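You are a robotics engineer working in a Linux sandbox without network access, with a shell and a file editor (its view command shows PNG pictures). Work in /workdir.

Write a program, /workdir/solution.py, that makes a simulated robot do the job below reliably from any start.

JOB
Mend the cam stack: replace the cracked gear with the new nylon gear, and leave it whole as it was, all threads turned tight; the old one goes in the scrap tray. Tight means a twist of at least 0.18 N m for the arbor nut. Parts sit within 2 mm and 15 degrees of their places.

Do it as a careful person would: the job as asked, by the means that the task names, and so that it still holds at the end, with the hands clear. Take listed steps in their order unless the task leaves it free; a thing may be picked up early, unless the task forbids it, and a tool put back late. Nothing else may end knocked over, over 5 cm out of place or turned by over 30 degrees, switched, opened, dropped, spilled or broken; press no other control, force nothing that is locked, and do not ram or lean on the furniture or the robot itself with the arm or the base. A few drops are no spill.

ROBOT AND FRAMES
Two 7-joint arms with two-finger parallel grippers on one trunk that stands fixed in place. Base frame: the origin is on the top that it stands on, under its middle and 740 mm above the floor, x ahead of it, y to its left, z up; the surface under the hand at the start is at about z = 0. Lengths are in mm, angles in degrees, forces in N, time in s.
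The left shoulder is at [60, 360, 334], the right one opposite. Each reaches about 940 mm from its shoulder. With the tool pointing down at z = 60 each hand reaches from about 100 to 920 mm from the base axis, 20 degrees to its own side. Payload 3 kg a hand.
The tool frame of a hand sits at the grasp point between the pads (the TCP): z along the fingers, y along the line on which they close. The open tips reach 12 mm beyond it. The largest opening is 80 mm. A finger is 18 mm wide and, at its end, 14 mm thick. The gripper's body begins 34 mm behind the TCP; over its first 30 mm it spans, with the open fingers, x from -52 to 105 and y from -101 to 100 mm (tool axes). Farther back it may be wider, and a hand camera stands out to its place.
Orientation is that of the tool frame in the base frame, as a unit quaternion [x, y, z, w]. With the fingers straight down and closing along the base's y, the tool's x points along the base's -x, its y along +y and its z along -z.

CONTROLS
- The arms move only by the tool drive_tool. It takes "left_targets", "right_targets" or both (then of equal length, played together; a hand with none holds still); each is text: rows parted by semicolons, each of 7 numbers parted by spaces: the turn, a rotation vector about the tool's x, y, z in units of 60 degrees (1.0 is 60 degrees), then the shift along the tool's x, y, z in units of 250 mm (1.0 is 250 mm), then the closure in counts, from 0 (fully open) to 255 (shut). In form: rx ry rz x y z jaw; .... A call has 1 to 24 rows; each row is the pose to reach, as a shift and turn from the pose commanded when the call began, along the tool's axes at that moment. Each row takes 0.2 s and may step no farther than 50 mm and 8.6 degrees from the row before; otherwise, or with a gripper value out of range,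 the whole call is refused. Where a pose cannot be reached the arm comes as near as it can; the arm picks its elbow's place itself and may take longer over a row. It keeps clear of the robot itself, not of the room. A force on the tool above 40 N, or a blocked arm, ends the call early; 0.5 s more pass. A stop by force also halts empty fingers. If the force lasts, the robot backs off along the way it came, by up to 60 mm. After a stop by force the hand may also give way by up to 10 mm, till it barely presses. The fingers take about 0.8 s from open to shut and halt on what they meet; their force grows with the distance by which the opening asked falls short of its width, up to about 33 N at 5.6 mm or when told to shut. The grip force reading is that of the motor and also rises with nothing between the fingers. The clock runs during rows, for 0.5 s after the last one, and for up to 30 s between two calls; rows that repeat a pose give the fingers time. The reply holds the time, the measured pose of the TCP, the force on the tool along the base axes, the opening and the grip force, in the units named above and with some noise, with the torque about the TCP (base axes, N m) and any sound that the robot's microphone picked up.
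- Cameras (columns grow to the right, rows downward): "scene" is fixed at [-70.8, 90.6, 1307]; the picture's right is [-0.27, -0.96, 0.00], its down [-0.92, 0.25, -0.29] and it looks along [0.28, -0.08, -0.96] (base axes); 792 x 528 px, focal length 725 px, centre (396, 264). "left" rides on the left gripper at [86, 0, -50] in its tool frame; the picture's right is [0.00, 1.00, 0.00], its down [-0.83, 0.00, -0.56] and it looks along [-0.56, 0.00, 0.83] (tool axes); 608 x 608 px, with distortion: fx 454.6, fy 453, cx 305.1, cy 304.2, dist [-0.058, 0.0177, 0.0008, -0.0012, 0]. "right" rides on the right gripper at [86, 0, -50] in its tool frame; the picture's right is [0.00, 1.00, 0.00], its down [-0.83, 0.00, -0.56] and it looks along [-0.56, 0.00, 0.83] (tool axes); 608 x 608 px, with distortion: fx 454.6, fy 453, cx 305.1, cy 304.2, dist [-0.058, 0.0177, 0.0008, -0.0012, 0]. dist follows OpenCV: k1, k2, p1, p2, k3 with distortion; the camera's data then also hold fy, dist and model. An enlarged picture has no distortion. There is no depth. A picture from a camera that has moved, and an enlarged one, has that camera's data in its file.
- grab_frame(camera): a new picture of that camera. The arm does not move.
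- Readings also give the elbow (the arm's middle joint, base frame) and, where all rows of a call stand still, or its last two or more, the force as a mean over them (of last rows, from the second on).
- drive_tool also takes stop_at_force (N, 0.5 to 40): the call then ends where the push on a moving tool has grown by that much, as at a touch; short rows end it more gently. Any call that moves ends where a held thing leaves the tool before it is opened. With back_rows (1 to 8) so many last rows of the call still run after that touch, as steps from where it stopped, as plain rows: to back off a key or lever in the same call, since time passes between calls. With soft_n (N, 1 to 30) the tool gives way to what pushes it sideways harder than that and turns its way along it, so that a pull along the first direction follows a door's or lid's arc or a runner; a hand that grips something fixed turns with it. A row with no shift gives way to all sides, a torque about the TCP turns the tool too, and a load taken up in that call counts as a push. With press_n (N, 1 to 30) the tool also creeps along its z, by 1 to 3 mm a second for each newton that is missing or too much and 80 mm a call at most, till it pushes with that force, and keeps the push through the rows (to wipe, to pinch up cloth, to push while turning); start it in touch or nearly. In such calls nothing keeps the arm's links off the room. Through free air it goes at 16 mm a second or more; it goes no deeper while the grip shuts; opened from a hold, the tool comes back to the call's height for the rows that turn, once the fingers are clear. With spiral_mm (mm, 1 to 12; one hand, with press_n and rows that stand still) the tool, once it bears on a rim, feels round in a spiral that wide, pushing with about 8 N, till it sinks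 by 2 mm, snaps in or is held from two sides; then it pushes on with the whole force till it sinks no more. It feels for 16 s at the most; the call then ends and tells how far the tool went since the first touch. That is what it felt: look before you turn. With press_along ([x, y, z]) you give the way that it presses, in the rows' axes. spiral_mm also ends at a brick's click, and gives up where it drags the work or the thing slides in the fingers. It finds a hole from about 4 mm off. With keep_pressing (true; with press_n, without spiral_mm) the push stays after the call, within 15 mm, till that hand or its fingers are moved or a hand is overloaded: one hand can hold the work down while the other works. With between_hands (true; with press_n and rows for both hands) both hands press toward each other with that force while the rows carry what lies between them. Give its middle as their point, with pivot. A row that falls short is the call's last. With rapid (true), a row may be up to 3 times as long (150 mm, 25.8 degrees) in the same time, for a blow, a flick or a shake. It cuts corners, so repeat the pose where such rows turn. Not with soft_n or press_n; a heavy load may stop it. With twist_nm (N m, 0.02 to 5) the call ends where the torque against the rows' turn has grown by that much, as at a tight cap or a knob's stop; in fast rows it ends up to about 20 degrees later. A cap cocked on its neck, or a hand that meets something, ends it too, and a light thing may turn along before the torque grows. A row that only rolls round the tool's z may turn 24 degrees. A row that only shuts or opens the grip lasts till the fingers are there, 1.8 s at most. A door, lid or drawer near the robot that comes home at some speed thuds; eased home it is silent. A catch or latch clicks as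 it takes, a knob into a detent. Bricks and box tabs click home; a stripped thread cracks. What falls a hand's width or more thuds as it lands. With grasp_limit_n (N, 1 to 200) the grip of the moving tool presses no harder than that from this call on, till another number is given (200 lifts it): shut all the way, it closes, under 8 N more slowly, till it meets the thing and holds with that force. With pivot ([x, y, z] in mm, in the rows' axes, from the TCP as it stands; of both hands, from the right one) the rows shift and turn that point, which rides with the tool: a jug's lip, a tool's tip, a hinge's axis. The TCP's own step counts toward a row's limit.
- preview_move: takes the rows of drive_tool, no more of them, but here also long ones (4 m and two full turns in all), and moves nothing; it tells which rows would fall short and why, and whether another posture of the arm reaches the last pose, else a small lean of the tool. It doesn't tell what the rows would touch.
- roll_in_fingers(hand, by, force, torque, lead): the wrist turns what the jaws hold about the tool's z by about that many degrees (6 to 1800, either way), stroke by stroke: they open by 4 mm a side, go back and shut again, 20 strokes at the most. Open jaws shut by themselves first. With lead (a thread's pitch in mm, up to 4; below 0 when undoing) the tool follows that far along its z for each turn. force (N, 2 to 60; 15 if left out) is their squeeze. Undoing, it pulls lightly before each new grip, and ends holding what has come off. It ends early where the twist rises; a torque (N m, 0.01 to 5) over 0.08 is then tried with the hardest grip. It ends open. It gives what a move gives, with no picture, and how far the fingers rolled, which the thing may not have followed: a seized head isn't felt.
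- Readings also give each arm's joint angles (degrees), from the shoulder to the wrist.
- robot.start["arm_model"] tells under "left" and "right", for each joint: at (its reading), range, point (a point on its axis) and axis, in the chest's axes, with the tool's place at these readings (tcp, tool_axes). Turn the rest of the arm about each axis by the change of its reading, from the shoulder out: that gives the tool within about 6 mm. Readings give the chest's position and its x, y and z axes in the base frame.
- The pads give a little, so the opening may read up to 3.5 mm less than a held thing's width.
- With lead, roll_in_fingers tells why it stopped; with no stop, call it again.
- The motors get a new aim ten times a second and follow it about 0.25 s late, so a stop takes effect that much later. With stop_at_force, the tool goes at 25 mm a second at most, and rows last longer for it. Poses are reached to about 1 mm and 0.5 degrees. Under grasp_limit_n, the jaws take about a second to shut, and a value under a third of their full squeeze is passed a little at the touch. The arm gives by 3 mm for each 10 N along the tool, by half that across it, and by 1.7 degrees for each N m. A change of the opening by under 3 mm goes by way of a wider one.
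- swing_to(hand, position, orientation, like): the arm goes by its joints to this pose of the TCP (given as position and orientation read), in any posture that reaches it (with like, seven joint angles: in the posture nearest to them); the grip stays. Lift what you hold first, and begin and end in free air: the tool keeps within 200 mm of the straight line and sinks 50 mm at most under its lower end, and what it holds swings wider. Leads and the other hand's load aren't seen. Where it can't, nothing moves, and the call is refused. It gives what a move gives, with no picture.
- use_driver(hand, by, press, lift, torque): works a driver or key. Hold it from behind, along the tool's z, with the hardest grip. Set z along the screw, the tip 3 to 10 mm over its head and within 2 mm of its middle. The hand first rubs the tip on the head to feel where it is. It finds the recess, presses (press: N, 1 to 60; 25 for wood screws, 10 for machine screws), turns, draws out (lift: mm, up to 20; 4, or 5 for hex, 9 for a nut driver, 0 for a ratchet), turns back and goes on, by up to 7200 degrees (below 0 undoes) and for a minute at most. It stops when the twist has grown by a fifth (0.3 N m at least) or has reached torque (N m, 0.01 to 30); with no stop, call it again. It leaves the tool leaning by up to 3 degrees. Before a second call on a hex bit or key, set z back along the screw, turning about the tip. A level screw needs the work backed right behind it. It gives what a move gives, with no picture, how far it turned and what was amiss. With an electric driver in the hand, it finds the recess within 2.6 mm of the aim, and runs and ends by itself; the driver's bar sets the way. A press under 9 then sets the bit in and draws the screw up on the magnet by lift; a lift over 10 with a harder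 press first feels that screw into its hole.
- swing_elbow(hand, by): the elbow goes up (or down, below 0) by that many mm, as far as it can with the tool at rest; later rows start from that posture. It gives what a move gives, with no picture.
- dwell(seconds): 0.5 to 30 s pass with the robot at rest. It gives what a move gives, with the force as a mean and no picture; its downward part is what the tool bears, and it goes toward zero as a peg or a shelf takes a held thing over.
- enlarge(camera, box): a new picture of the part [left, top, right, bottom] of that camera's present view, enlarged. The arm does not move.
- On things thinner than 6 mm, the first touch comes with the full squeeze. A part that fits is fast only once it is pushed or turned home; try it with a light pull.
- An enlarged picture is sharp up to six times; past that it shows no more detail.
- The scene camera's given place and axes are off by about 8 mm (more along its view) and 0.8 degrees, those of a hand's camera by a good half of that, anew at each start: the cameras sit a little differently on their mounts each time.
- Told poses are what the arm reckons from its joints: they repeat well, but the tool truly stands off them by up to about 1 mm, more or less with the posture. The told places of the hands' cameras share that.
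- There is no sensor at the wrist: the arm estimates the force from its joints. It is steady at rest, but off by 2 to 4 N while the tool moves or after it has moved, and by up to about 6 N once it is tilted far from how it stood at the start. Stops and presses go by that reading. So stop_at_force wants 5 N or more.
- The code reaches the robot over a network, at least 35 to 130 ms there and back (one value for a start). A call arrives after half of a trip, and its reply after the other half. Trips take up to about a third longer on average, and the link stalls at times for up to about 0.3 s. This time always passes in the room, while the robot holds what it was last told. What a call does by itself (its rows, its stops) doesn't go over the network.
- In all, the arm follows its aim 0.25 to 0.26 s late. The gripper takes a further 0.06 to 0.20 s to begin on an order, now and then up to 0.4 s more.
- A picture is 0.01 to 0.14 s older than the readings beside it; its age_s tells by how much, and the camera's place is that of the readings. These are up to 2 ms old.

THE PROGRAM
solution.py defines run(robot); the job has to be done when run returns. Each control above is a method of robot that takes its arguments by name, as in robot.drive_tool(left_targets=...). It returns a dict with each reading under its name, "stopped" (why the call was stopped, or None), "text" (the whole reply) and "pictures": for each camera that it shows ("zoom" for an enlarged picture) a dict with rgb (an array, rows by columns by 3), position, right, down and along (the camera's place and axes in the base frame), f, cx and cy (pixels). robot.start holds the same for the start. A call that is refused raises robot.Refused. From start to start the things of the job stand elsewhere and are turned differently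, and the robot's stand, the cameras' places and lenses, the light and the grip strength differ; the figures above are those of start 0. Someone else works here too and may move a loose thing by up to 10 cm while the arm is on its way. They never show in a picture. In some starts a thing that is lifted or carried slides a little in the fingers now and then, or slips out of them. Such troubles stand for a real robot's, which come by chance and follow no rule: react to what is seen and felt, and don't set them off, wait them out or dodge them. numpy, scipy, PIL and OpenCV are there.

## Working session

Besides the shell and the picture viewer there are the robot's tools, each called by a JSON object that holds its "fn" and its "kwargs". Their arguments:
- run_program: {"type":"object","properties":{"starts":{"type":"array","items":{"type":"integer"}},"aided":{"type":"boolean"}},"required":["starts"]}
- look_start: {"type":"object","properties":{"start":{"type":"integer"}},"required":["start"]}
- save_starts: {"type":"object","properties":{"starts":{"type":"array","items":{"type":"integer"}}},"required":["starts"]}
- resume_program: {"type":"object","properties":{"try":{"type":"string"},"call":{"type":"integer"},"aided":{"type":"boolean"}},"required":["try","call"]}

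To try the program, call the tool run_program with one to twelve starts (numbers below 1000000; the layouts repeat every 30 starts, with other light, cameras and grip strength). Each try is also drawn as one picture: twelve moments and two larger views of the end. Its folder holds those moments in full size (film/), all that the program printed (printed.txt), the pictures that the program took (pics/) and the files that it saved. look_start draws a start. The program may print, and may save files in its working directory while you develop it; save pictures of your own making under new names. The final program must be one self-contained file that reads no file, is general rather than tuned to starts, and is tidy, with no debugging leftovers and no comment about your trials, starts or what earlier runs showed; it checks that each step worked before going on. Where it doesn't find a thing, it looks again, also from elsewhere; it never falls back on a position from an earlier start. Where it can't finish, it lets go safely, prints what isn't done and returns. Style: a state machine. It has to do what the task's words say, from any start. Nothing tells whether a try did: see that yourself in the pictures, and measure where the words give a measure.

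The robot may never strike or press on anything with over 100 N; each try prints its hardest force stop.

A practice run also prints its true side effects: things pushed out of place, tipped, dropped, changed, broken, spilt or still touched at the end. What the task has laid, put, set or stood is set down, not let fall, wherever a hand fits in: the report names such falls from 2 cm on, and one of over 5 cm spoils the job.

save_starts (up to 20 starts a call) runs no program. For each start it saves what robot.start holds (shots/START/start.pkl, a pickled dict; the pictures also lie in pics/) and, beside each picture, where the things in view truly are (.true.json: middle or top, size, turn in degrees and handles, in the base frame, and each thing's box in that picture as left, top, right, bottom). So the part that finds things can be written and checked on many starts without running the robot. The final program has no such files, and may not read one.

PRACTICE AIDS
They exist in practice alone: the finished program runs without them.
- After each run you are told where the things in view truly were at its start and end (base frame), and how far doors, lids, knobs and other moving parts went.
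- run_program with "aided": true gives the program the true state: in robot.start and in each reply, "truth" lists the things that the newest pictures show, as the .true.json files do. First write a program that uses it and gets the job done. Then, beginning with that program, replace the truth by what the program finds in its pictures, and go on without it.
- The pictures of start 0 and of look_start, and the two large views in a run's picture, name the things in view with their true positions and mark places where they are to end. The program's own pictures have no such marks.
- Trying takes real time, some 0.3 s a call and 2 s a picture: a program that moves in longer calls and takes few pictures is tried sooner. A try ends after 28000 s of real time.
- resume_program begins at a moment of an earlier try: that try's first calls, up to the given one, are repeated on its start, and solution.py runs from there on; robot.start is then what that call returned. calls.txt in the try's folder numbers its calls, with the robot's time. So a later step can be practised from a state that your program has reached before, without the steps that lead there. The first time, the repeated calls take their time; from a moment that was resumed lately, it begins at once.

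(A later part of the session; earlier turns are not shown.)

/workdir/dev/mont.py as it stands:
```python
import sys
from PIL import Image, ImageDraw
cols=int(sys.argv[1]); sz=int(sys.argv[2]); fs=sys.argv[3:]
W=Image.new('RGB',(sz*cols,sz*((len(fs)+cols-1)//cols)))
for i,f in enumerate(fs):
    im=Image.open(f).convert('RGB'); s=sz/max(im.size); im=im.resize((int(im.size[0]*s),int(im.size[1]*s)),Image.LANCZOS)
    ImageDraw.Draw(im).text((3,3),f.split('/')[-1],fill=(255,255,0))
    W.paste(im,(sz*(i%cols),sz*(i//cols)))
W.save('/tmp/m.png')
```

{"fn": "resume_program", "kwargs": {"try": "007_start0", "call": 139}}

```text
start 0: the program ran to its end; ended at 438 s after 72 calls; force stops 1, the hardest at 40 N; side effects: none; picture: runs/009_start0/film.png
truly, at the start (base frame, mm): nylon gear middle [370.0, 26.0, 20.0], turned 106.0 degrees; pattern cam middle [270.0, 20.0, 56.0], turned -90.0 degrees; pattern cam middle [270.0, 20.0, 67.0], turned -90.0 degrees; pattern cam middle [270.0, 20.0, 78.0], turned -90.0 degrees; pattern cam middle [270.0, 20.0, 89.0], turned -90.0 degrees; arbor nut middle [270.0, 20.0, 102.0], turned -90.0 degrees; cracked gear middle [270.0, 20.0, 42.0], turned -90.0 degrees; cams scrap top [345.0, -155.0, 15.0], turned -90.0 degrees; cam stack leaflet middle [565.0, 20.0, 133.0], turned -90.0 degrees; cam stack job board middle [295.0, 20.0, 6.0], turned -90.0 degrees; scrap tray middle [345.0, -155.0, 20.0], turned -90.0 degrees; cam arbor holder middle [270.0, 20.0, 59.0], turned -90.0 degrees
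truly, at the end (base frame, mm): nylon gear middle [370.0, 26.0, 20.0], turned 106.0 degrees; pattern cam middle [232.0, -131.0, 17.0], turned -90.0 degrees; pattern cam middle [330.0, 220.0, 17.0], turned -89.0 degrees; pattern cam middle [330.0, 130.0, 17.0], turned -89.0 degrees; pattern cam middle [220.0, 220.0, 17.0], turned -89.0 degrees; arbor nut middle [219.0, 129.0, 19.0], turned 85.0 degrees; cam arbor holder middle [269.0, 19.0, 59.0], turned -89.0 degrees; cam stack job board middle [295.0, 20.0, 6.0], turned -90.0 degrees; cam stack leaflet middle [565.0, 20.0, 133.0], turned -90.0 degrees
']
 t 401.7 p [306.3, 19.3, 172.2] err [-0.3  0.3  0.3] e [0.11, 0.0, 0.0] F [0.4, -1.2, 0.5] T [-0.03, 0.04, -0.03] w 79.9 g 0.0 stop None
      ['stops so far: 1, the hardest at 40 N']
 t 404.6 p [287.6, 52.1, 172.4] err [-0.2  0.5  0.5] e [60.0, 0.02, -0.26] F [2.4, -0.6, 1.7] T [0.05, 0.24, -0.02] w 79.9 g 0.1 stop None
      ['stops so far: 1, the hardest at 40 N']
 t 410.1 p [249.8, 52.2, 172.3] err [-0.4  0.6  0.4] e [120.0, -0.13, -0.45] F [1.5, -1.4, 0.4] T [0.18, 0.23, -0.03] w 79.9 g 0.1 stop None
      ['stops so far: 1, the hardest at 40 N']
 t 412.2 p [241.7, 37.6, 172.5] err [0. 0. 0.] e [146.06, -0.07, -0.22] F [0.0, -0.2, -0.1] T [-0.09, 0.06, -0.09] w 79.9 g 0.0 stop None
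      ['right hand out of reach, approached as far as the arm can: row 4 (row 4: joint 2, 7 at its end (1 is at the shoulder); short by 2.0 mm and 4.0 degrees)', 'stops so far: 1, the hardest at 40 N']
 t 415.0 p [268.4, 9.8, 176.7] err [-0.6  0.6 -0.2] e [90.11, -19.87, -0.18] F [-0.2, -0.1, 3.1] T [-0.17, 0.04, -0.08] w 79.9 g 0.1 stop None
      ['stops so far: 1, the hardest at 40 N']
0.96 times; it has an f, cx and cy of its own
0.96 times; it has an f, cx and cy of its own (608, 608, 3)
 t 419.9 p [328.9, 19.2, 299.7] err [-1.1  0.2 -0.3] e [-0.04, -33.97, 0.13] F [-0.5, -0.5, 1.6] T [-0.09, 0.08, -0.13] w 79.9 g 0.0 stop None
      ['stops so far: 1, the hardest at 40 N']
 t 421.9 p [328.9, 19.2, 299.7] err [-1.1  0.2 -0.3] e [-0.04, -33.97, 0.13] F [-0.7, -0.7, 1.1] T [-0.06, 0.01, -0.12] w 40.0 g 0.0 stop None
      ['stops so far: 1, the hardest at 40 N']
 t 423.6 p [328.9, 19.2, 299.6] err [-1.1  0.2 -0.4] e [-0.04, -33.97, 0.13] F [-0.6, -0.8, 1.5] T [-0.06, 0.03, -0.13] w 8.0 g 0.0 stop None
      ['stops so far: 1, the hardest at 40 N']
{'stopped': None, 'text': "right hand would fall short: row 9, 10 (row 9: the arm would meet the robot's body; short by 10.0 mm and 0.0 degrees; no clear posture reaches the last pose from here; it does with the tool turned by [0.0, 30.0, 0.0] degrees about the base axes)", 'right hand would fall short': "row 9, 10 (row 9: the arm would meet the robot's body; short by 10.0 mm and 0.0 degrees; no clear posture reaches the last pose from here; it does with the tool turned by [0.0, 30.0, 0.0] degrees about the base axes)", 'pictures': {}}
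{'stopped': None, 'text': 'every row is in reach', 'every row is in reach': '', 'pictures': {}}
{'stopped': None, 'text': 'every row is in reach', 'every row is in reach': '', 'pictures': {}}
```

```bash
cd /workdir/runs/009_start0; grep -B1 reach printed.txt | cut -c1-250 | head -20; cd pics; ls *.png | tr '\n' ' '; python3 /workdir/dev/mont.py 6 330 $(ls *.png | sed -n '1,18p;31,33p;39,41p')
```

```text
 t 382.6 p [226.3, 197.3, 170.7] err [0. 0. 0.] e [-0.16, -25.54, -0.32] F [2.9, -1.3, 0.9] T [0.17, 0.2, 0.04] w 79.9 g 0.0 stop None
      ['right hand out of reach, approached as far as the arm can: row 6 (row 6: the arm would meet the other arm; short by 23.0 mm and 4.0 degrees)', 'stops so far: 1, the hardest at 40 N']
--
 t 395.6 p [232.9, -101.6, 169.3] err [0. 0. 0.] e [0.06, -27.41, 0.22] F [0.7, -0.6, 1.4] T [0.03, 0.08, -0.03] w 79.9 g 0.1 stop None
      ["right hand out of reach, approached as far as the arm can: row 7 (row 7: the arm would meet the robot's body; short by 17.0 mm and 2.0 degrees)", 'stops so far: 1, the hardest at 40 N']
--
 t 412.2 p [241.7, 37.6, 172.5] err [0. 0. 0.] e [146.06, -0.07, -0.22] F [0.0, -0.2, -0.1] T [-0.09, 0.06, -0.09] w 79.9 g 0.0 stop None
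      ['right hand out of reach, approached as far as the arm can: row 4 (row 4: joint 2, 7 at its end (1 is at the shoulder); short by 2.0 mm and 4.0 degrees)', 'stops so far: 1, the hardest at 40 N']
--
      ['stops so far: 1, the hardest at 40 N']
{'stopped': None, 'text': "right hand would fall short: row 9, 10 (row 9: the arm would meet the robot's body; short by 10.0 mm and 0.0 degrees; no clear posture reaches the last pose from here; it does with the tool turned by [0.0, 30.0, 0.0] degree
{'stopped': None, 'text': 'every row is in reach', 'every row is in reach': '', 'pictures': {}}
{'stopped': None, 'text': 'every row is in reach', 'every row is in reach': '', 'pictures': {}}
164_zoom.png 166_zoom.png 168_zoom.png 171_zoom.png 173_zoom.png 175_zoom.png 177_zoom.png 179_zoom.png 181_zoom.png 183_zoom.png 185_zoom.png 187_zoom.png 189_zoom.png 190_zoom.png 191_zoom.png 194_zoom.png 195_zoom.png 196_zoom.png 198_zoom.png 199_zoom.png 200_zoom.png 202_zoom.png 203_zoom.png 204_zoom.png 206_zoom.png 207_zoom.png 208_zoom.png 210_zoom.png 211_zoom.png 212_zoom.png 214_zoom.png 215_zoom.png 217_zoom.png 218_zoom.png 220_zoom.png 221_zoom.png 224_zoom.png 225_zoom.png 228_right.png 230_right.png 232_right.png 
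```

View /tmp/m.png

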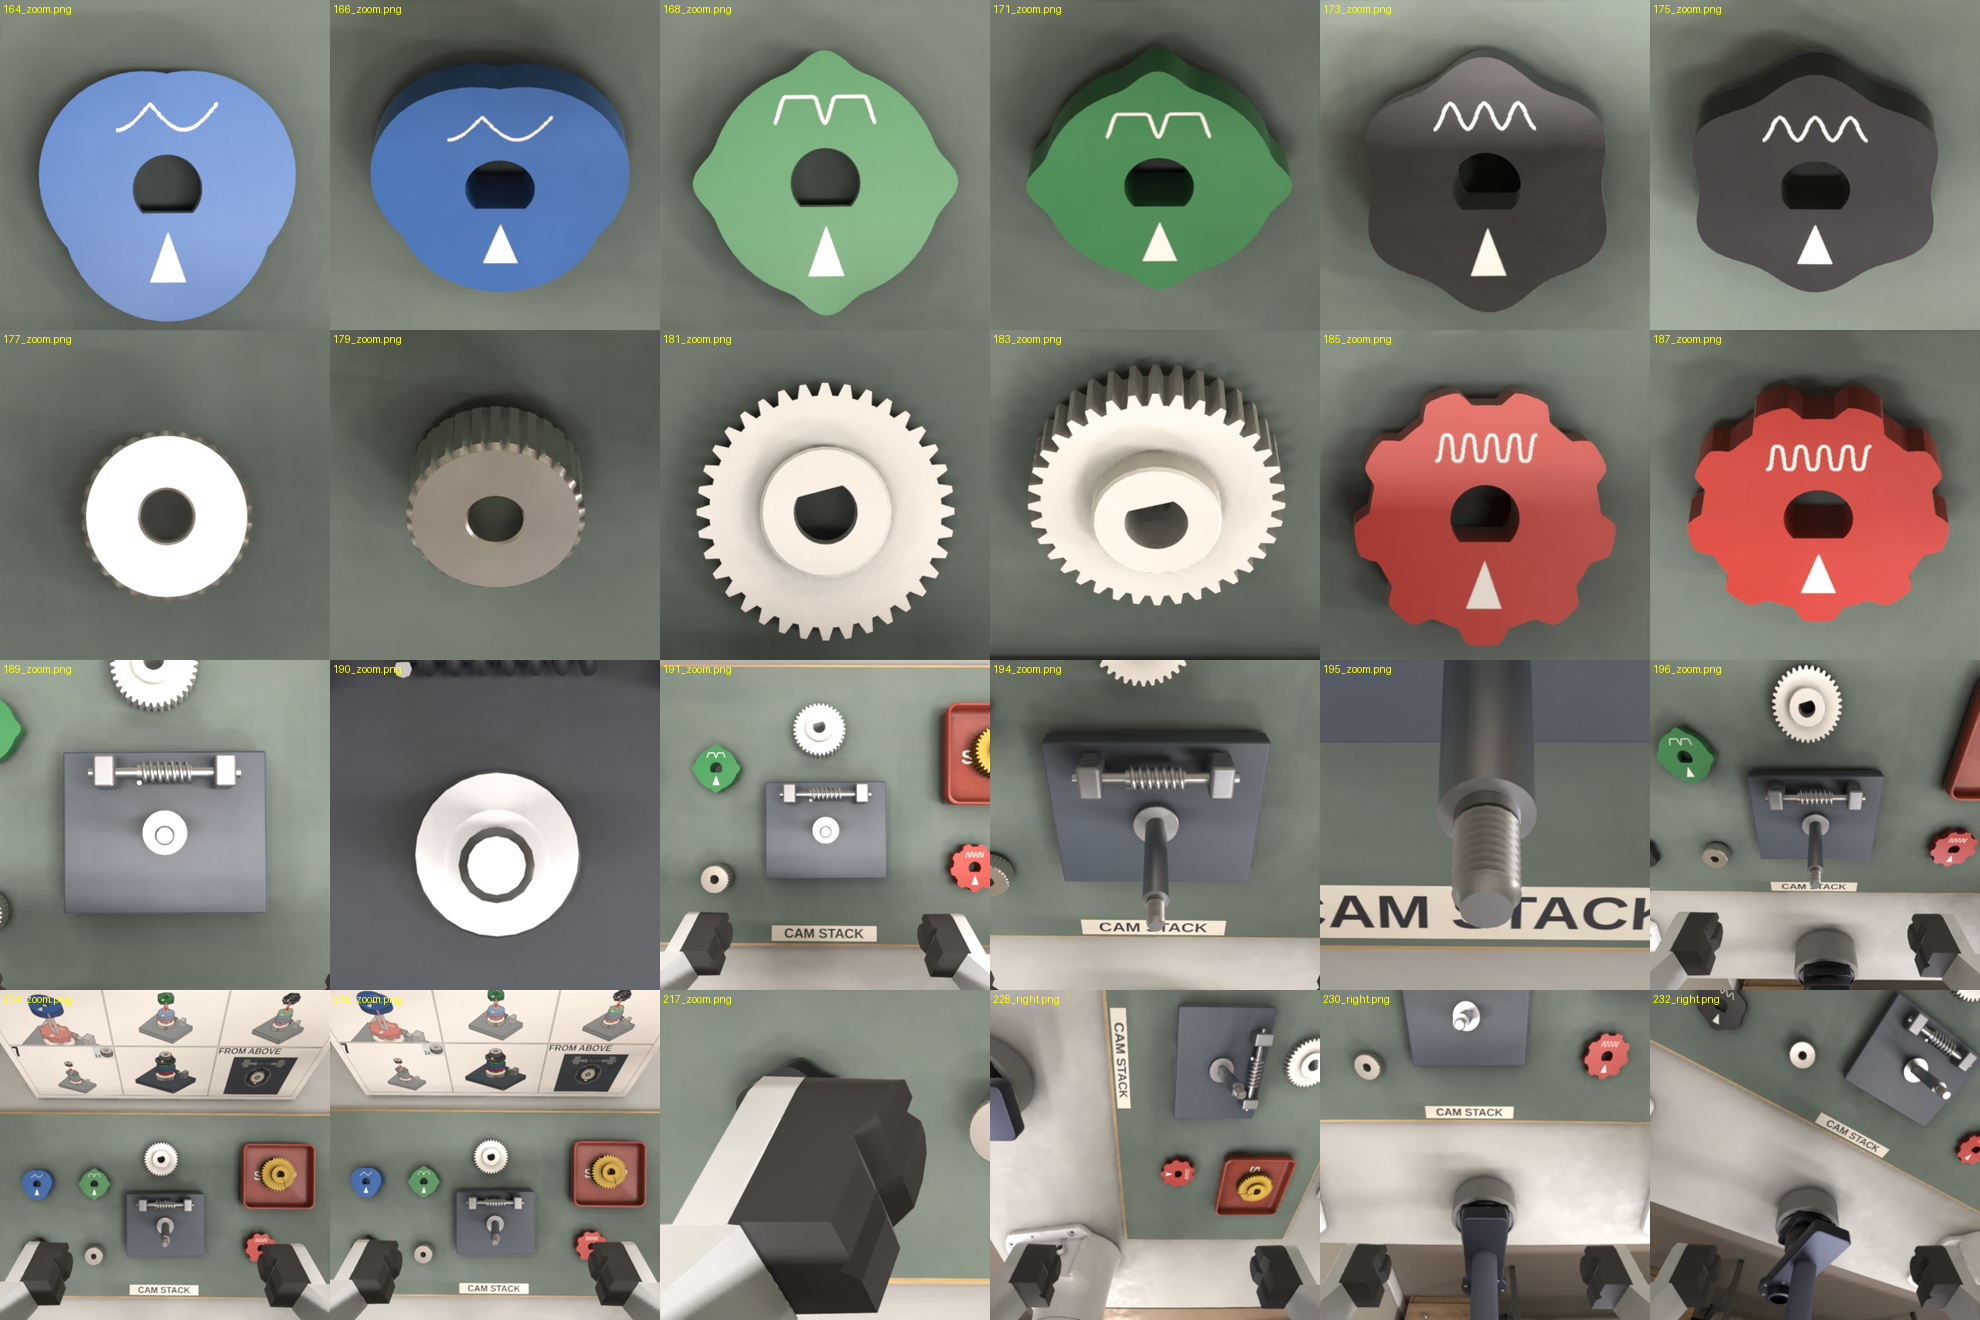

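```bash
cd /workdir; cat > dev/tools.py <<'EOF'
import json, numpy as np, cv2
from PIL import Image
from scipy.spatial.transform import Rotation as Rot
from scipy.optimize import least_squares
from scipy import ndimage as ndi
np.set_printoptions(precision=2,suppress=True,linewidth=200)
def load(f):
    d={k:(np.array(v) if isinstance(v,list) else v) for k,v in json.load(open(f+'.json')).items()}
    d['rgb']=np.array(Image.open(f+'.png').convert('RGB')); return d
def cam(d,e=np.zeros(6)):
    R=Rot.from_matrix(np.c_[d['right'],d['down'],d['along']]).as_matrix()
    return d['position']+R@e[:3], R@Rot.from_rotvec(e[3:6],degrees=True).as_matrix()
def proj(d,P,e=np.zeros(6)):
    c,R=cam(d,e); q=(P-c)@R; return q[...,:2]/q[...,2:]*d['f']+[d['cx'],d['cy']]
def back(d,uv,z,e=np.zeros(6)):
    c,R=cam(d,e); uv=np.atleast_2d(uv); r=np.c_[(uv-[d['cx'],d['cy']])/d['f'],np.ones(len(uv))]@R.T
    return c+r*(z-c[2])/r[:,2:]
EOF
python3 - <<'EOF'
import sys; sys.path.insert(0,'dev')
from tools import *
import re
L=[l for l in open('runs/009_start0/printed.txt') if l.startswith(' t')]
ids=[164,166,168,171,173,175,177,179,181,183,185,187,189,194,198,202,206,210]
for l,i in zip(L,ids):
    p=eval(re.search(r'p (\[.*?\])',l)[1]); e=eval(re.search(r' e (\[.*?\])',l)[1])
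    R=(Rot.from_euler('ZYX',e,degrees=True)*Rot.from_euler('x',180,degrees=True)).as_matrix()
    d=load(f'runs/009_start0/pics/{i}_zoom'); print(i,(d['position']-p)@R,1000*d['along']@R,1000*d['right']@R,d['f'],d['cx'],d['cy'])
print({k:v for k,v in load('runs/009_start0/pics/214_zoom').items() if k!='rgb'})
EOF
cd runs/009_start0/pics;  python3 /workdir/dev/mont.py 3 608 189_zoom.png 194_zoom.png 198_zoom.png 202_zoom.png 206_zoom.png 210_zoom.png
```

```text
164 [ 85.81  -0.83 -50.95] [-561.67   -1.41  827.37] [  -1.59 1000.      0.52] 2420.6 304.4 296.9
166 [ 85.6   -0.83 -50.63] [-561.98   -2.19  827.13] [  -1.73 1000.      1.38] 2329.5 304.3 299.8
168 [ 85.62  -0.79 -50.84] [-562.66   -0.49  826.71] [  -2.07 1000.01   -0.79] 2433.1 307.0 302.3
171 [ 85.8   -0.96 -50.3 ] [-563.     -2.14  826.5 ] [  -0.38 1000.      2.41] 2329.5 309.5 304.9
173 [ 85.69  -1.17 -50.61] [-561.7    -2.6   827.37] [  -1.46 1000.02    2.12] 2383.6 541.4 27.3
175 [ 85.61  -1.   -50.39] [-561.46   -1.09  827.54] [  -0.73 1000.05    0.77] 2329.5 294.0 299.8
177 [ 85.81  -0.91 -50.5 ] [-562.93   -1.91  826.53] [  -0.66 1000.03    1.85] 2694.8 298.1 287.4
179 [ 85.81  -0.99 -50.66] [-561.99   -0.54  827.2 ] [   0.08 1000.04    0.87] 2694.8 292.7 287.4
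181 [ 85.85  -0.83 -50.68] [-562.86   -0.04  826.63] [ -0.65 999.96  -0.35] 2197.0 282.3 288.1
183 [ 85.81  -0.96 -50.42] [-563.22   -0.34  826.23] [  -0.52 1000.01   -0.02] 2095.9 294.9 284.1
185 [ 85.86  -0.64 -50.66] [-562.45   -2.75  826.81] [  -2.72 1000.01    1.51] 2364.7 5.6 29.3
187 [ 85.61  -0.76 -50.4 ] [-562.82   -2.76  826.57] [  -1.5  1000.      2.31] 2329.5 309.5 294.6
189 [ 85.89  -0.87 -50.45] [-562.21   -0.25  827.02] [  -1.67 1000.02   -0.84] 728.2 301.0 303.8
194 [ 85.9   -0.64 -50.2 ] [-562.3    -2.08  826.9 ] [  -1.42 1000.      1.7 ] 728.2 304.2 303.8
198 [ 86.7   -0.76 -50.53] [-561.18   -2.45  827.59] [ -0.6  999.97   2.54] 730.4 305.1 302.9
202 [ 87.23   0.11 -50.3 ] [-562.52   -1.44  826.84] [  -1.14 1000.02    0.95] 732.6 307.7 300.5
206 [ 87.51   0.64 -50.19] [-563.19    0.06  826.32] [  -1.15 1000.04   -0.86] 720.2 306.7 317.0
210 [ 87.08  -0.62 -50.3 ] [-561.65    0.13  827.36] [  -0.93 1000.01   -0.81] 728.4 303.4 302.1
{'position': array([371.4,  20. , 390. ]), 'right': array([-0., -1., -0.]), 'down': array([-1.,  0.,  0.]), 'along': array([-0.,  0., -1.]), 'f': 434.2, 'cx': 304.0, 'cy': 304.9, 'age_s': 0.046}
```

View /tmp/m.png

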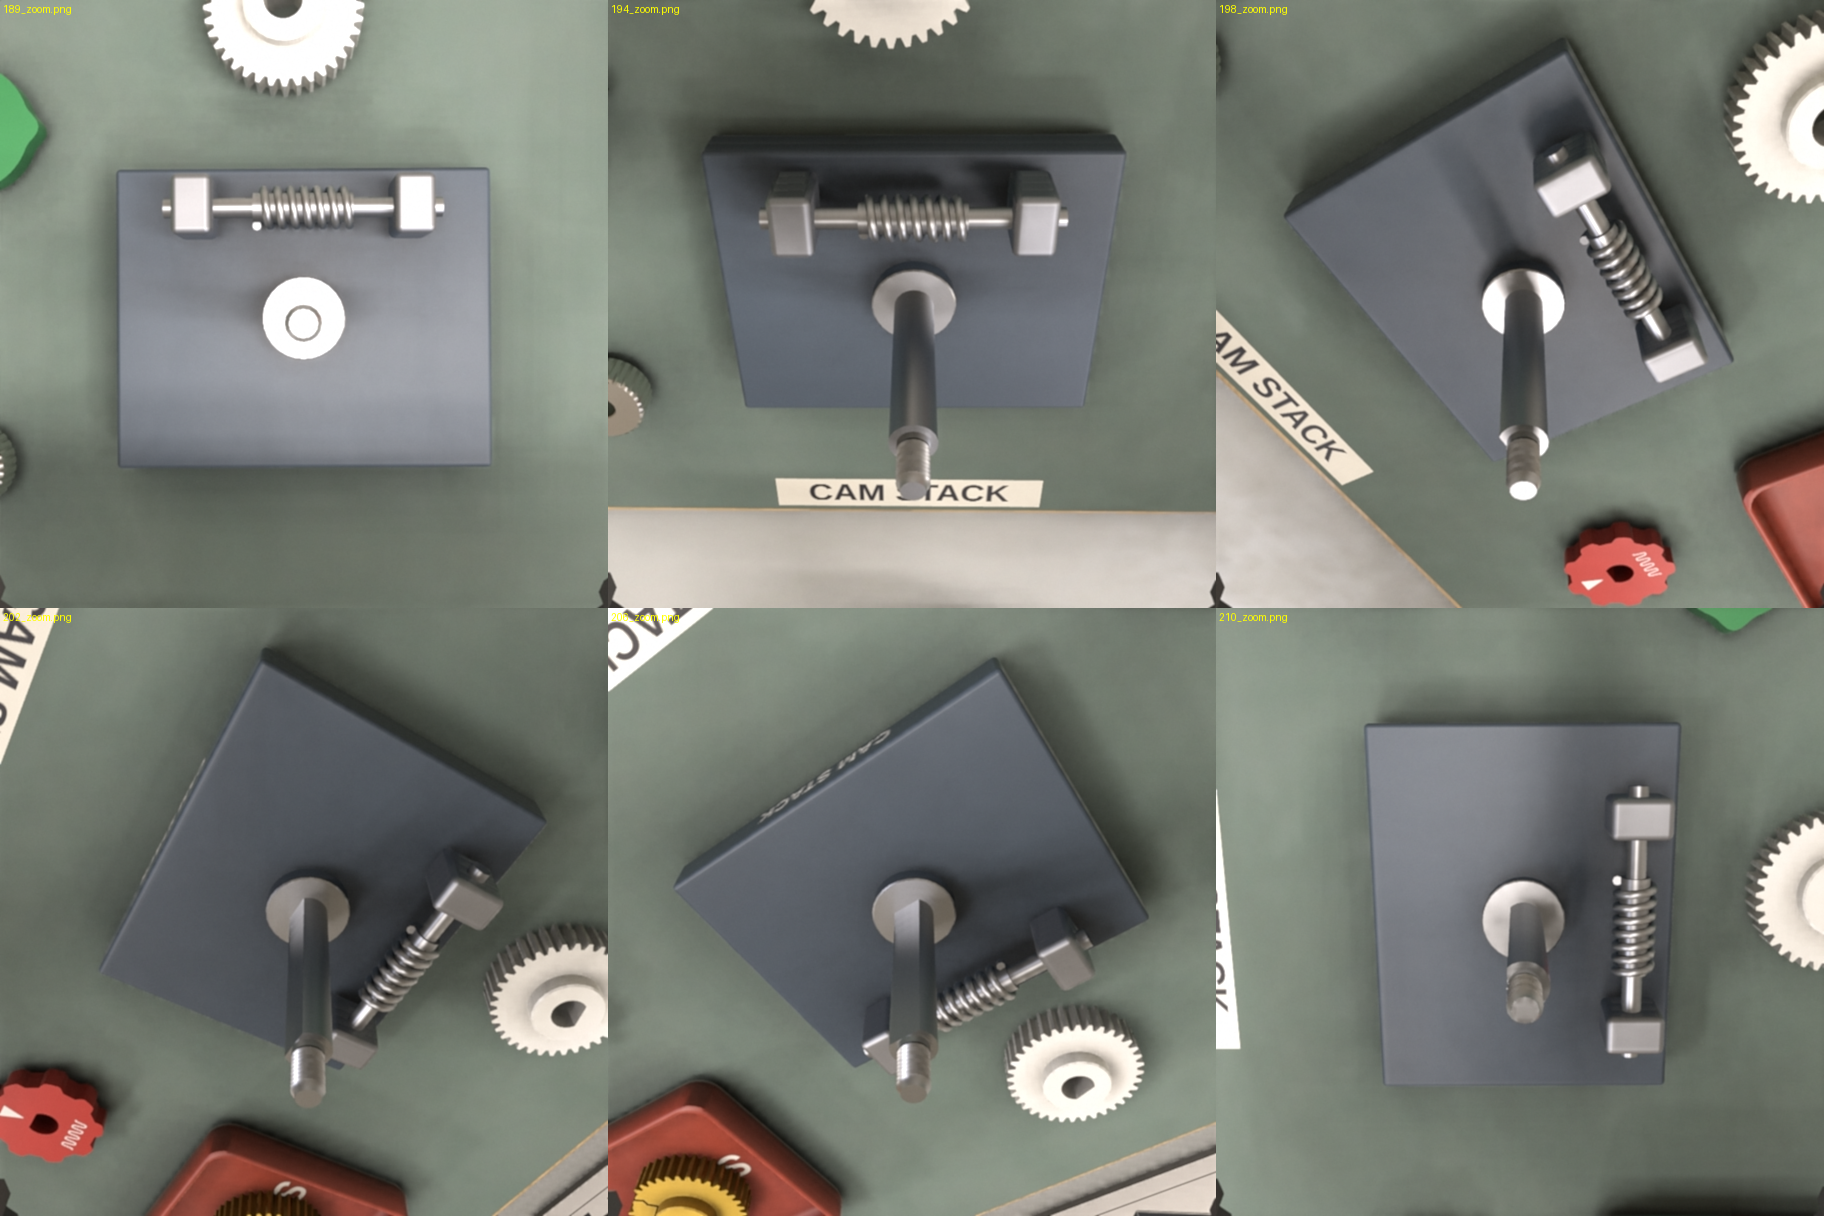

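```bash
cd /workdir; cat >> dev/tools.py <<'EOF'
def seg(a,b,n,trim=0.08):
    a,b=np.array(a,float),np.array(b,float); t=np.linspace(trim,1-trim,n)[:,None]
    return np.c_[a+t*(b-a),np.tile((b-a)/np.linalg.norm(b-a),(n,1))]
def arc(r,z,n,a0=-np.pi,a1=np.pi):
    a=np.linspace(a0,a1,n); return np.c_[r*np.cos(a),r*np.sin(a),np.full(n,z),-np.sin(a),np.cos(a),0*a]
def xf(M,p,R): return np.c_[M[:,:3]@R.T+p,M[:,3:6]@R.T]
def Rz(a): return Rot.from_euler('z',a,degrees=True).as_matrix()
def search(d,W,e,L):
    if 'sm' not in d: d['sm']=cv2.GaussianBlur(d['rgb'].astype(np.float32),(0,0),1.0)
    u=proj(d,W[:,:3],e); t=proj(d,W[:,:3]+.1*W[:,3:6],e)-u; t/=np.linalg.norm(t,axis=1)[:,None]; n=t[:,::-1]*[1,-1]
    s=np.arange(-L-1,L+1.01,.5); g=(u[:,None]+s[None,:,None]*n[:,None]).astype(np.float32)
    pr=cv2.remap(d['sm'],g[...,0],g[...,1],cv2.INTER_LINEAR,borderMode=cv2.BORDER_REPLICATE)
    G=np.linalg.norm(pr[:,2:]-pr[:,:-2],axis=2); s=s[1:-1]
    k=np.argmax(G[:,1:-1]*np.exp(-.5*(s[1:-1]/L)**2),axis=1)+1; i=np.arange(len(k))
    a,b,c=G[i,k-1],G[i,k],G[i,k+1]; off=s[k]+.5*np.clip(.5*(a-c)/(a-2*b+c-1e-9),-1,1)
    w=np.clip(b/8,0,1)*(b>=a)*(b>=c)*np.all((u>L)&(u<607-L),axis=1)
    return u+off[:,None]*n,n,w
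def fit(x0,free,build,Ls=(12,8,5,3,3,3)):
    x=dict(x0)
    for L in Ls:
        obs=[search(d,W,e,L*sc) for d,W,e,sc in build(x)]
        def f(v):
            y={**x,**dict(zip(free,v))}
            return np.concatenate([w*((proj(d,W[:,:3],e)-q)*n).sum(1)/sc for (d,W,e,sc),(q,n,w) in zip(build(y),obs)])
        r=least_squares(f,[x[k] for k in free],loss='cauchy',f_scale=L/8); x.update(zip(free,r.x))
    print('med',np.median(abs(r.fun[r.fun!=0])),{k:round(float(x[k]),2) for k in free}); return x
def draw(items,cols=3):
    ims=[]
    for d,W,e,sc in items:
        im=d['rgb'].copy()
        for u in proj(d,W[:,:3],e): cv2.circle(im,tuple(np.round(u*16).astype(int).tolist()),14,(255,0,255),-1,cv2.LINE_AA,4)
        ims.append(im)
    while len(ims)%cols: ims.append(ims[0]*0)
    Image.fromarray(np.vstack([np.hstack(ims[i:i+cols]) for i in range(0,len(ims),cols)])).save('/tmp/m.png')
EOF
cat > dev/meas1.py <<'EOF'
from tools import *
D=lambda i: load(f'/workdir/runs/009_start0/pics/{i}_zoom')
ids=[189,194,198,202,206,210]; V=[D(i) for i in ids]; Z=[D(i+1) for i in ids]
col=[(304,318),(306,303),(307,303),(307,303),(306,304),(307,312)]; top=[(303.5,323),(305,490),(307,489),(308,488),(305,484),(309,397)]
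r=least_squares(lambda v: np.concatenate([(proj(d,np.array([[v[6],v[7],v[8]],[v[6],v[7],v[9]]]),v[:6])-[c,t]).ravel() for d,c,t in zip(V,col,top)]),[0,0,0,0,0,0,269,19,33,107]); print(r.x,r.fun)
x=dict(zip(['e0','e1','e2','e3','e4','e5','x','y'],r.x)); x.update(yaw=.7,zb=23,zc=33,zt=107,zs=91,rc=12.5,rt=3.2,rs=6,a=48,b=60,a2=48,zk=48,k0=24.5,k1=40,k2=26.5,k3=37.5)
def build(x):
    e=np.array([x['e%d'%i] for i in range(6)]); a,b,z=x['a'],x['b'],x['zb']
    c=[(a,b,z),(-x['a2'],b,z),(-x['a2'],-b,z),(a,-b,z)]
    M=[seg(c[i],c[i-1],25) for i in range(4)]+[arc(x['rc'],x['zc'],40)]
    for s in (1,-1):
        c=[(x['k0'],s*x['k2'],x['zk']),(x['k1'],s*x['k2'],x['zk']),(x['k1'],s*x['k3'],x['zk']),(x['k0'],s*x['k3'],x['zk'])]
        M+=[seg(c[i],c[i-1],5,.2) for i in range(4)]
    T=np.r_[arc(x['rt'],x['zt'],30),arc(x['rs'],x['zs'],30,-2.3,2.3)]
    p=[x['x'],x['y'],0]; R=Rz(x['yaw'])
    return [(d,xf(np.vstack(M),p,R),e,1) for d in V]+[(d,xf(T,p,R),e,2.5) for d in Z]
x=fit(x,list(x),build); draw(build(x)[:3]+build(x)[7:10]); json.dump(x,open('/tmp/x1.json','w'))
EOF
cd dev; python3 meas1.py
```

```text
[ -0.27  -1.95  23.39   0.7   -0.04  -0.35 268.57  20.32  32.74 100.29] [ 0.8   0.79  0.57 -1.1  -0.25  0.83 -0.53 -0.96 -0.08  0.12 -0.02 -0.88  0.12 -0.18 -0.1   0.79  0.33 -0.32  1.43  0.17 -0.97 -1.04 -1.28  1.8 ]
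med 0.16886821929720935 {'e0': -0.48, 'e1': -3.41, 'e2': 8.87, 'e3': 0.35, 'e4': 0.08, 'e5': -1.08, 'x': 268.78, 'y': 20.28, 'yaw': 1.31, 'zb': 19.44, 'zc': 33.12, 'zt': 109.4, 'zs': 94.95, 'rc': 12.32, 'rt': 2.82, 'rs': 5.66, 'a': 47.91, 'b': 63.67, 'a2': 49.93, 'zk': 46.81, 'k0': 25.28, 'k1': 40.06, 'k2': 26.68, 'k3': 36.25}
```

View /tmp/m.png

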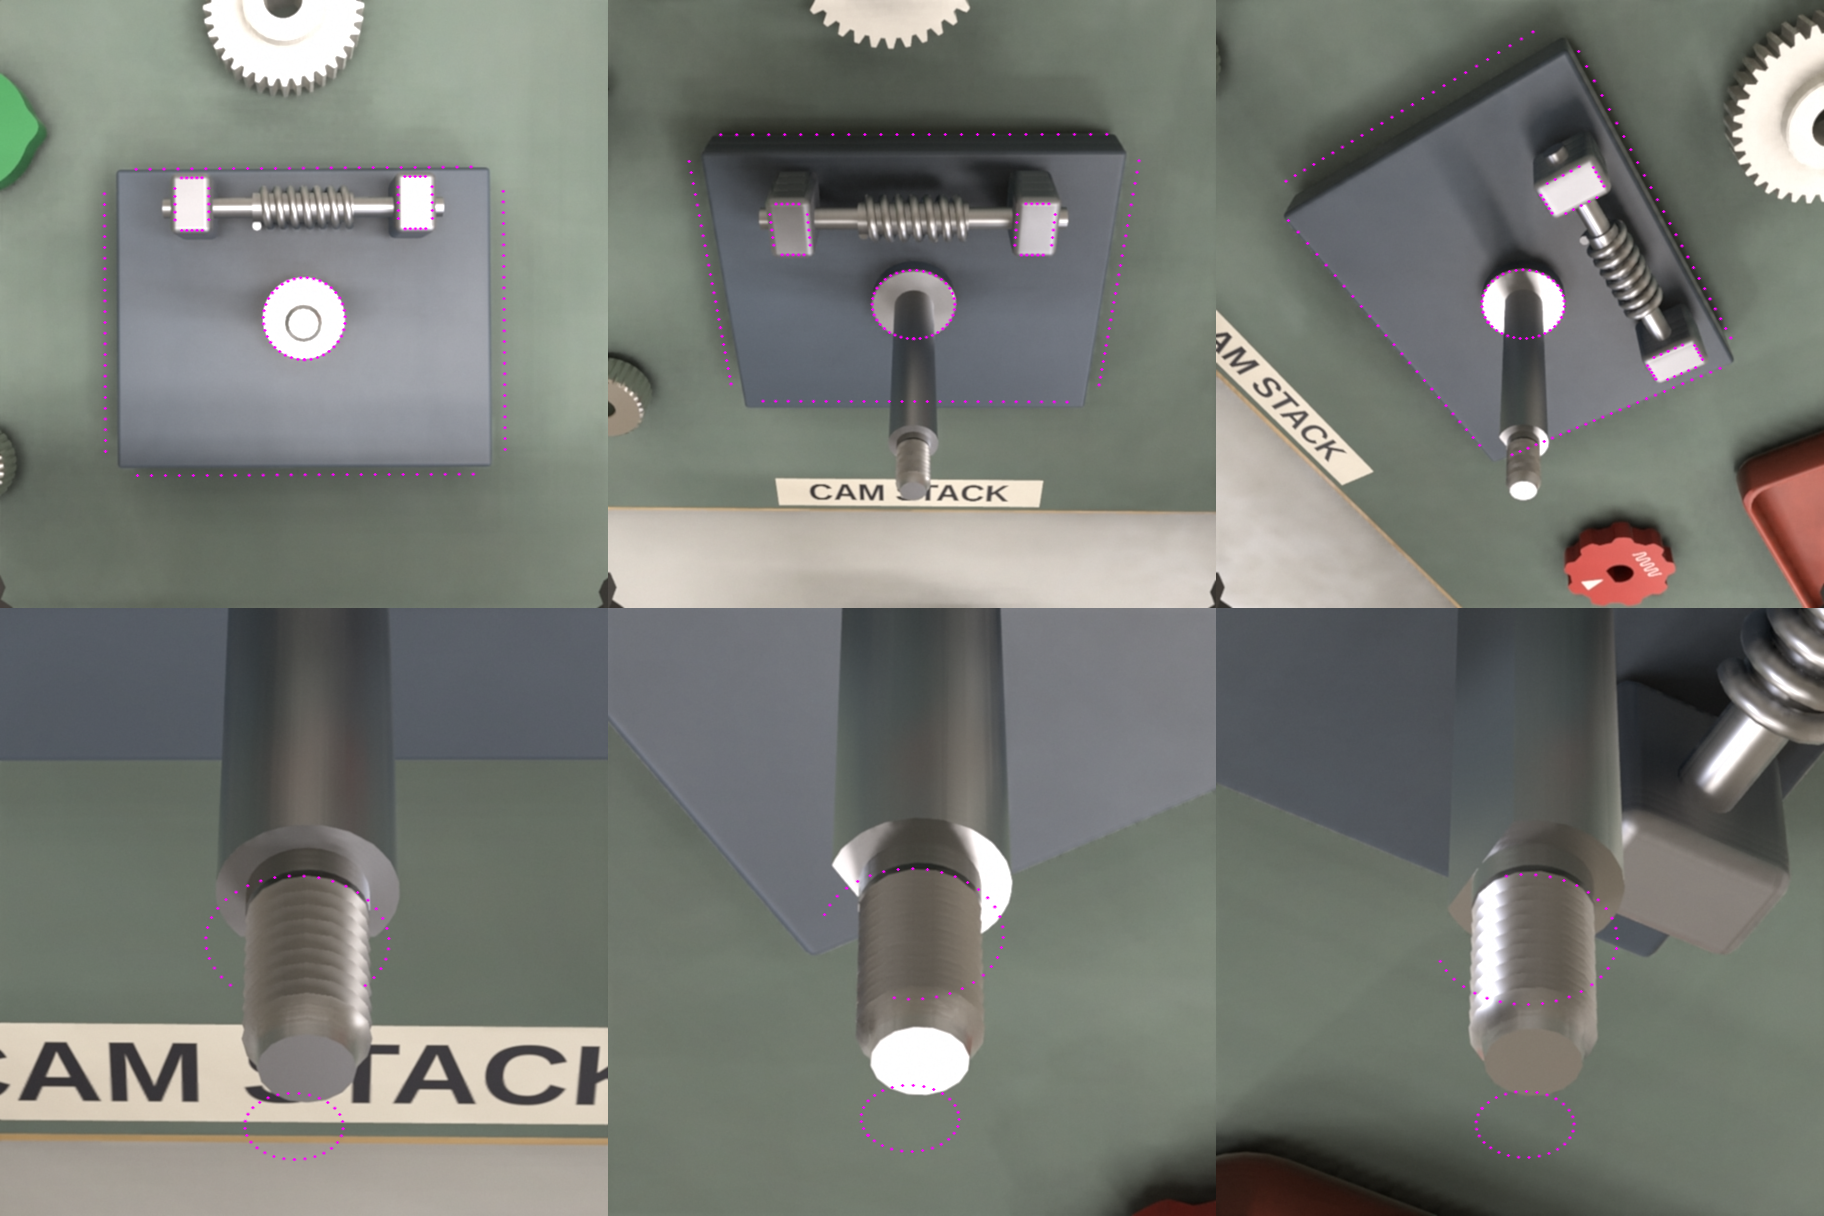

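```bash
cd /workdir/dev; python3 - <<'EOF'
s=open('meas1.py').read()
i=s.index('r=least_squares'); j=s.index('def build')
s=s[:i]+'''cor=[[(117.5,170),(489,168),(490.5,465),(118,466)],[(96,153),(518,151),(477,405),(138,406)]]
def f(v):
    C=np.array([(48,60,v[10]),(48,-60,v[10]),(-48,-60,v[10]),(-48,60,v[10])])@Rz(v[11]).T+[v[6],v[7],0]
    return np.concatenate([(proj(d,np.array([[v[6],v[7],v[8]],[v[6],v[7],v[9]]]),v[:6])-[c,t]).ravel() for d,c,t in zip(V,col,top)]+[(proj(d,C,v[:6])-c).ravel() for d,c in zip(V,cor)])
r=least_squares(f,[0,0,0,0,0,0,269,19,33,107,25,0]); print(r.x,r.fun)
x=dict(zip(['e0','e1','e2','e3','e4','e5','x','y','zc','zt','zb','yaw'],r.x)); x.update(zs=x['zt']-16,rc=13,rt=3.0,rs=6,a=48,b=60,a2=48,zk=48,k0=25.5,k1=41,k2=27.5,k3=38)
'''+s[j:]
s=s.replace("fit(x,list(x),build)","fit(x,[k for k in x if k not in ('b',)],build,Ls=(6,5,4,3,3,3))")
open('meas1.py','w').write(s)
EOF
python3 meas1.py
```

```text
[ -0.96  -3.04  -1.5    0.36   0.12  -0.65 268.49  20.3   32.49 107.95  26.53   0.87] [ 0.61 -0.39  1.3  -0.8  -0.1   0.82 -0.52 -1.17 -0.24  0.03 -0.45 -1.1   0.13 -0.74 -0.3  -0.01  0.47  0.8   1.41  1.45 -1.35 -1.93 -1.34  1.73  1.19  0.38  0.21 -0.07  0.9   0.07  1.95  0.86 -1.78
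 -1.29 -0.26  0.09 -2.19  1.44  0.45  0.06]
med 0.2701472209694745 {'e0': -0.09, 'e1': -4.1, 'e2': -2.93, 'e3': 0.19, 'e4': -0.04, 'e5': -0.18, 'x': 268.74, 'y': 20.22, 'zc': 33.01, 'zt': 108.66, 'zb': 26.81, 'yaw': 0.4, 'zs': 93.43, 'rc': 13.01, 'rt': 3.08, 'rs': 6.15, 'a': 47.68, 'a2': 47.76, 'zk': 47.25, 'k0': 26.61, 'k1': 42.17, 'k2': 28.43, 'k3': 38.39}
```

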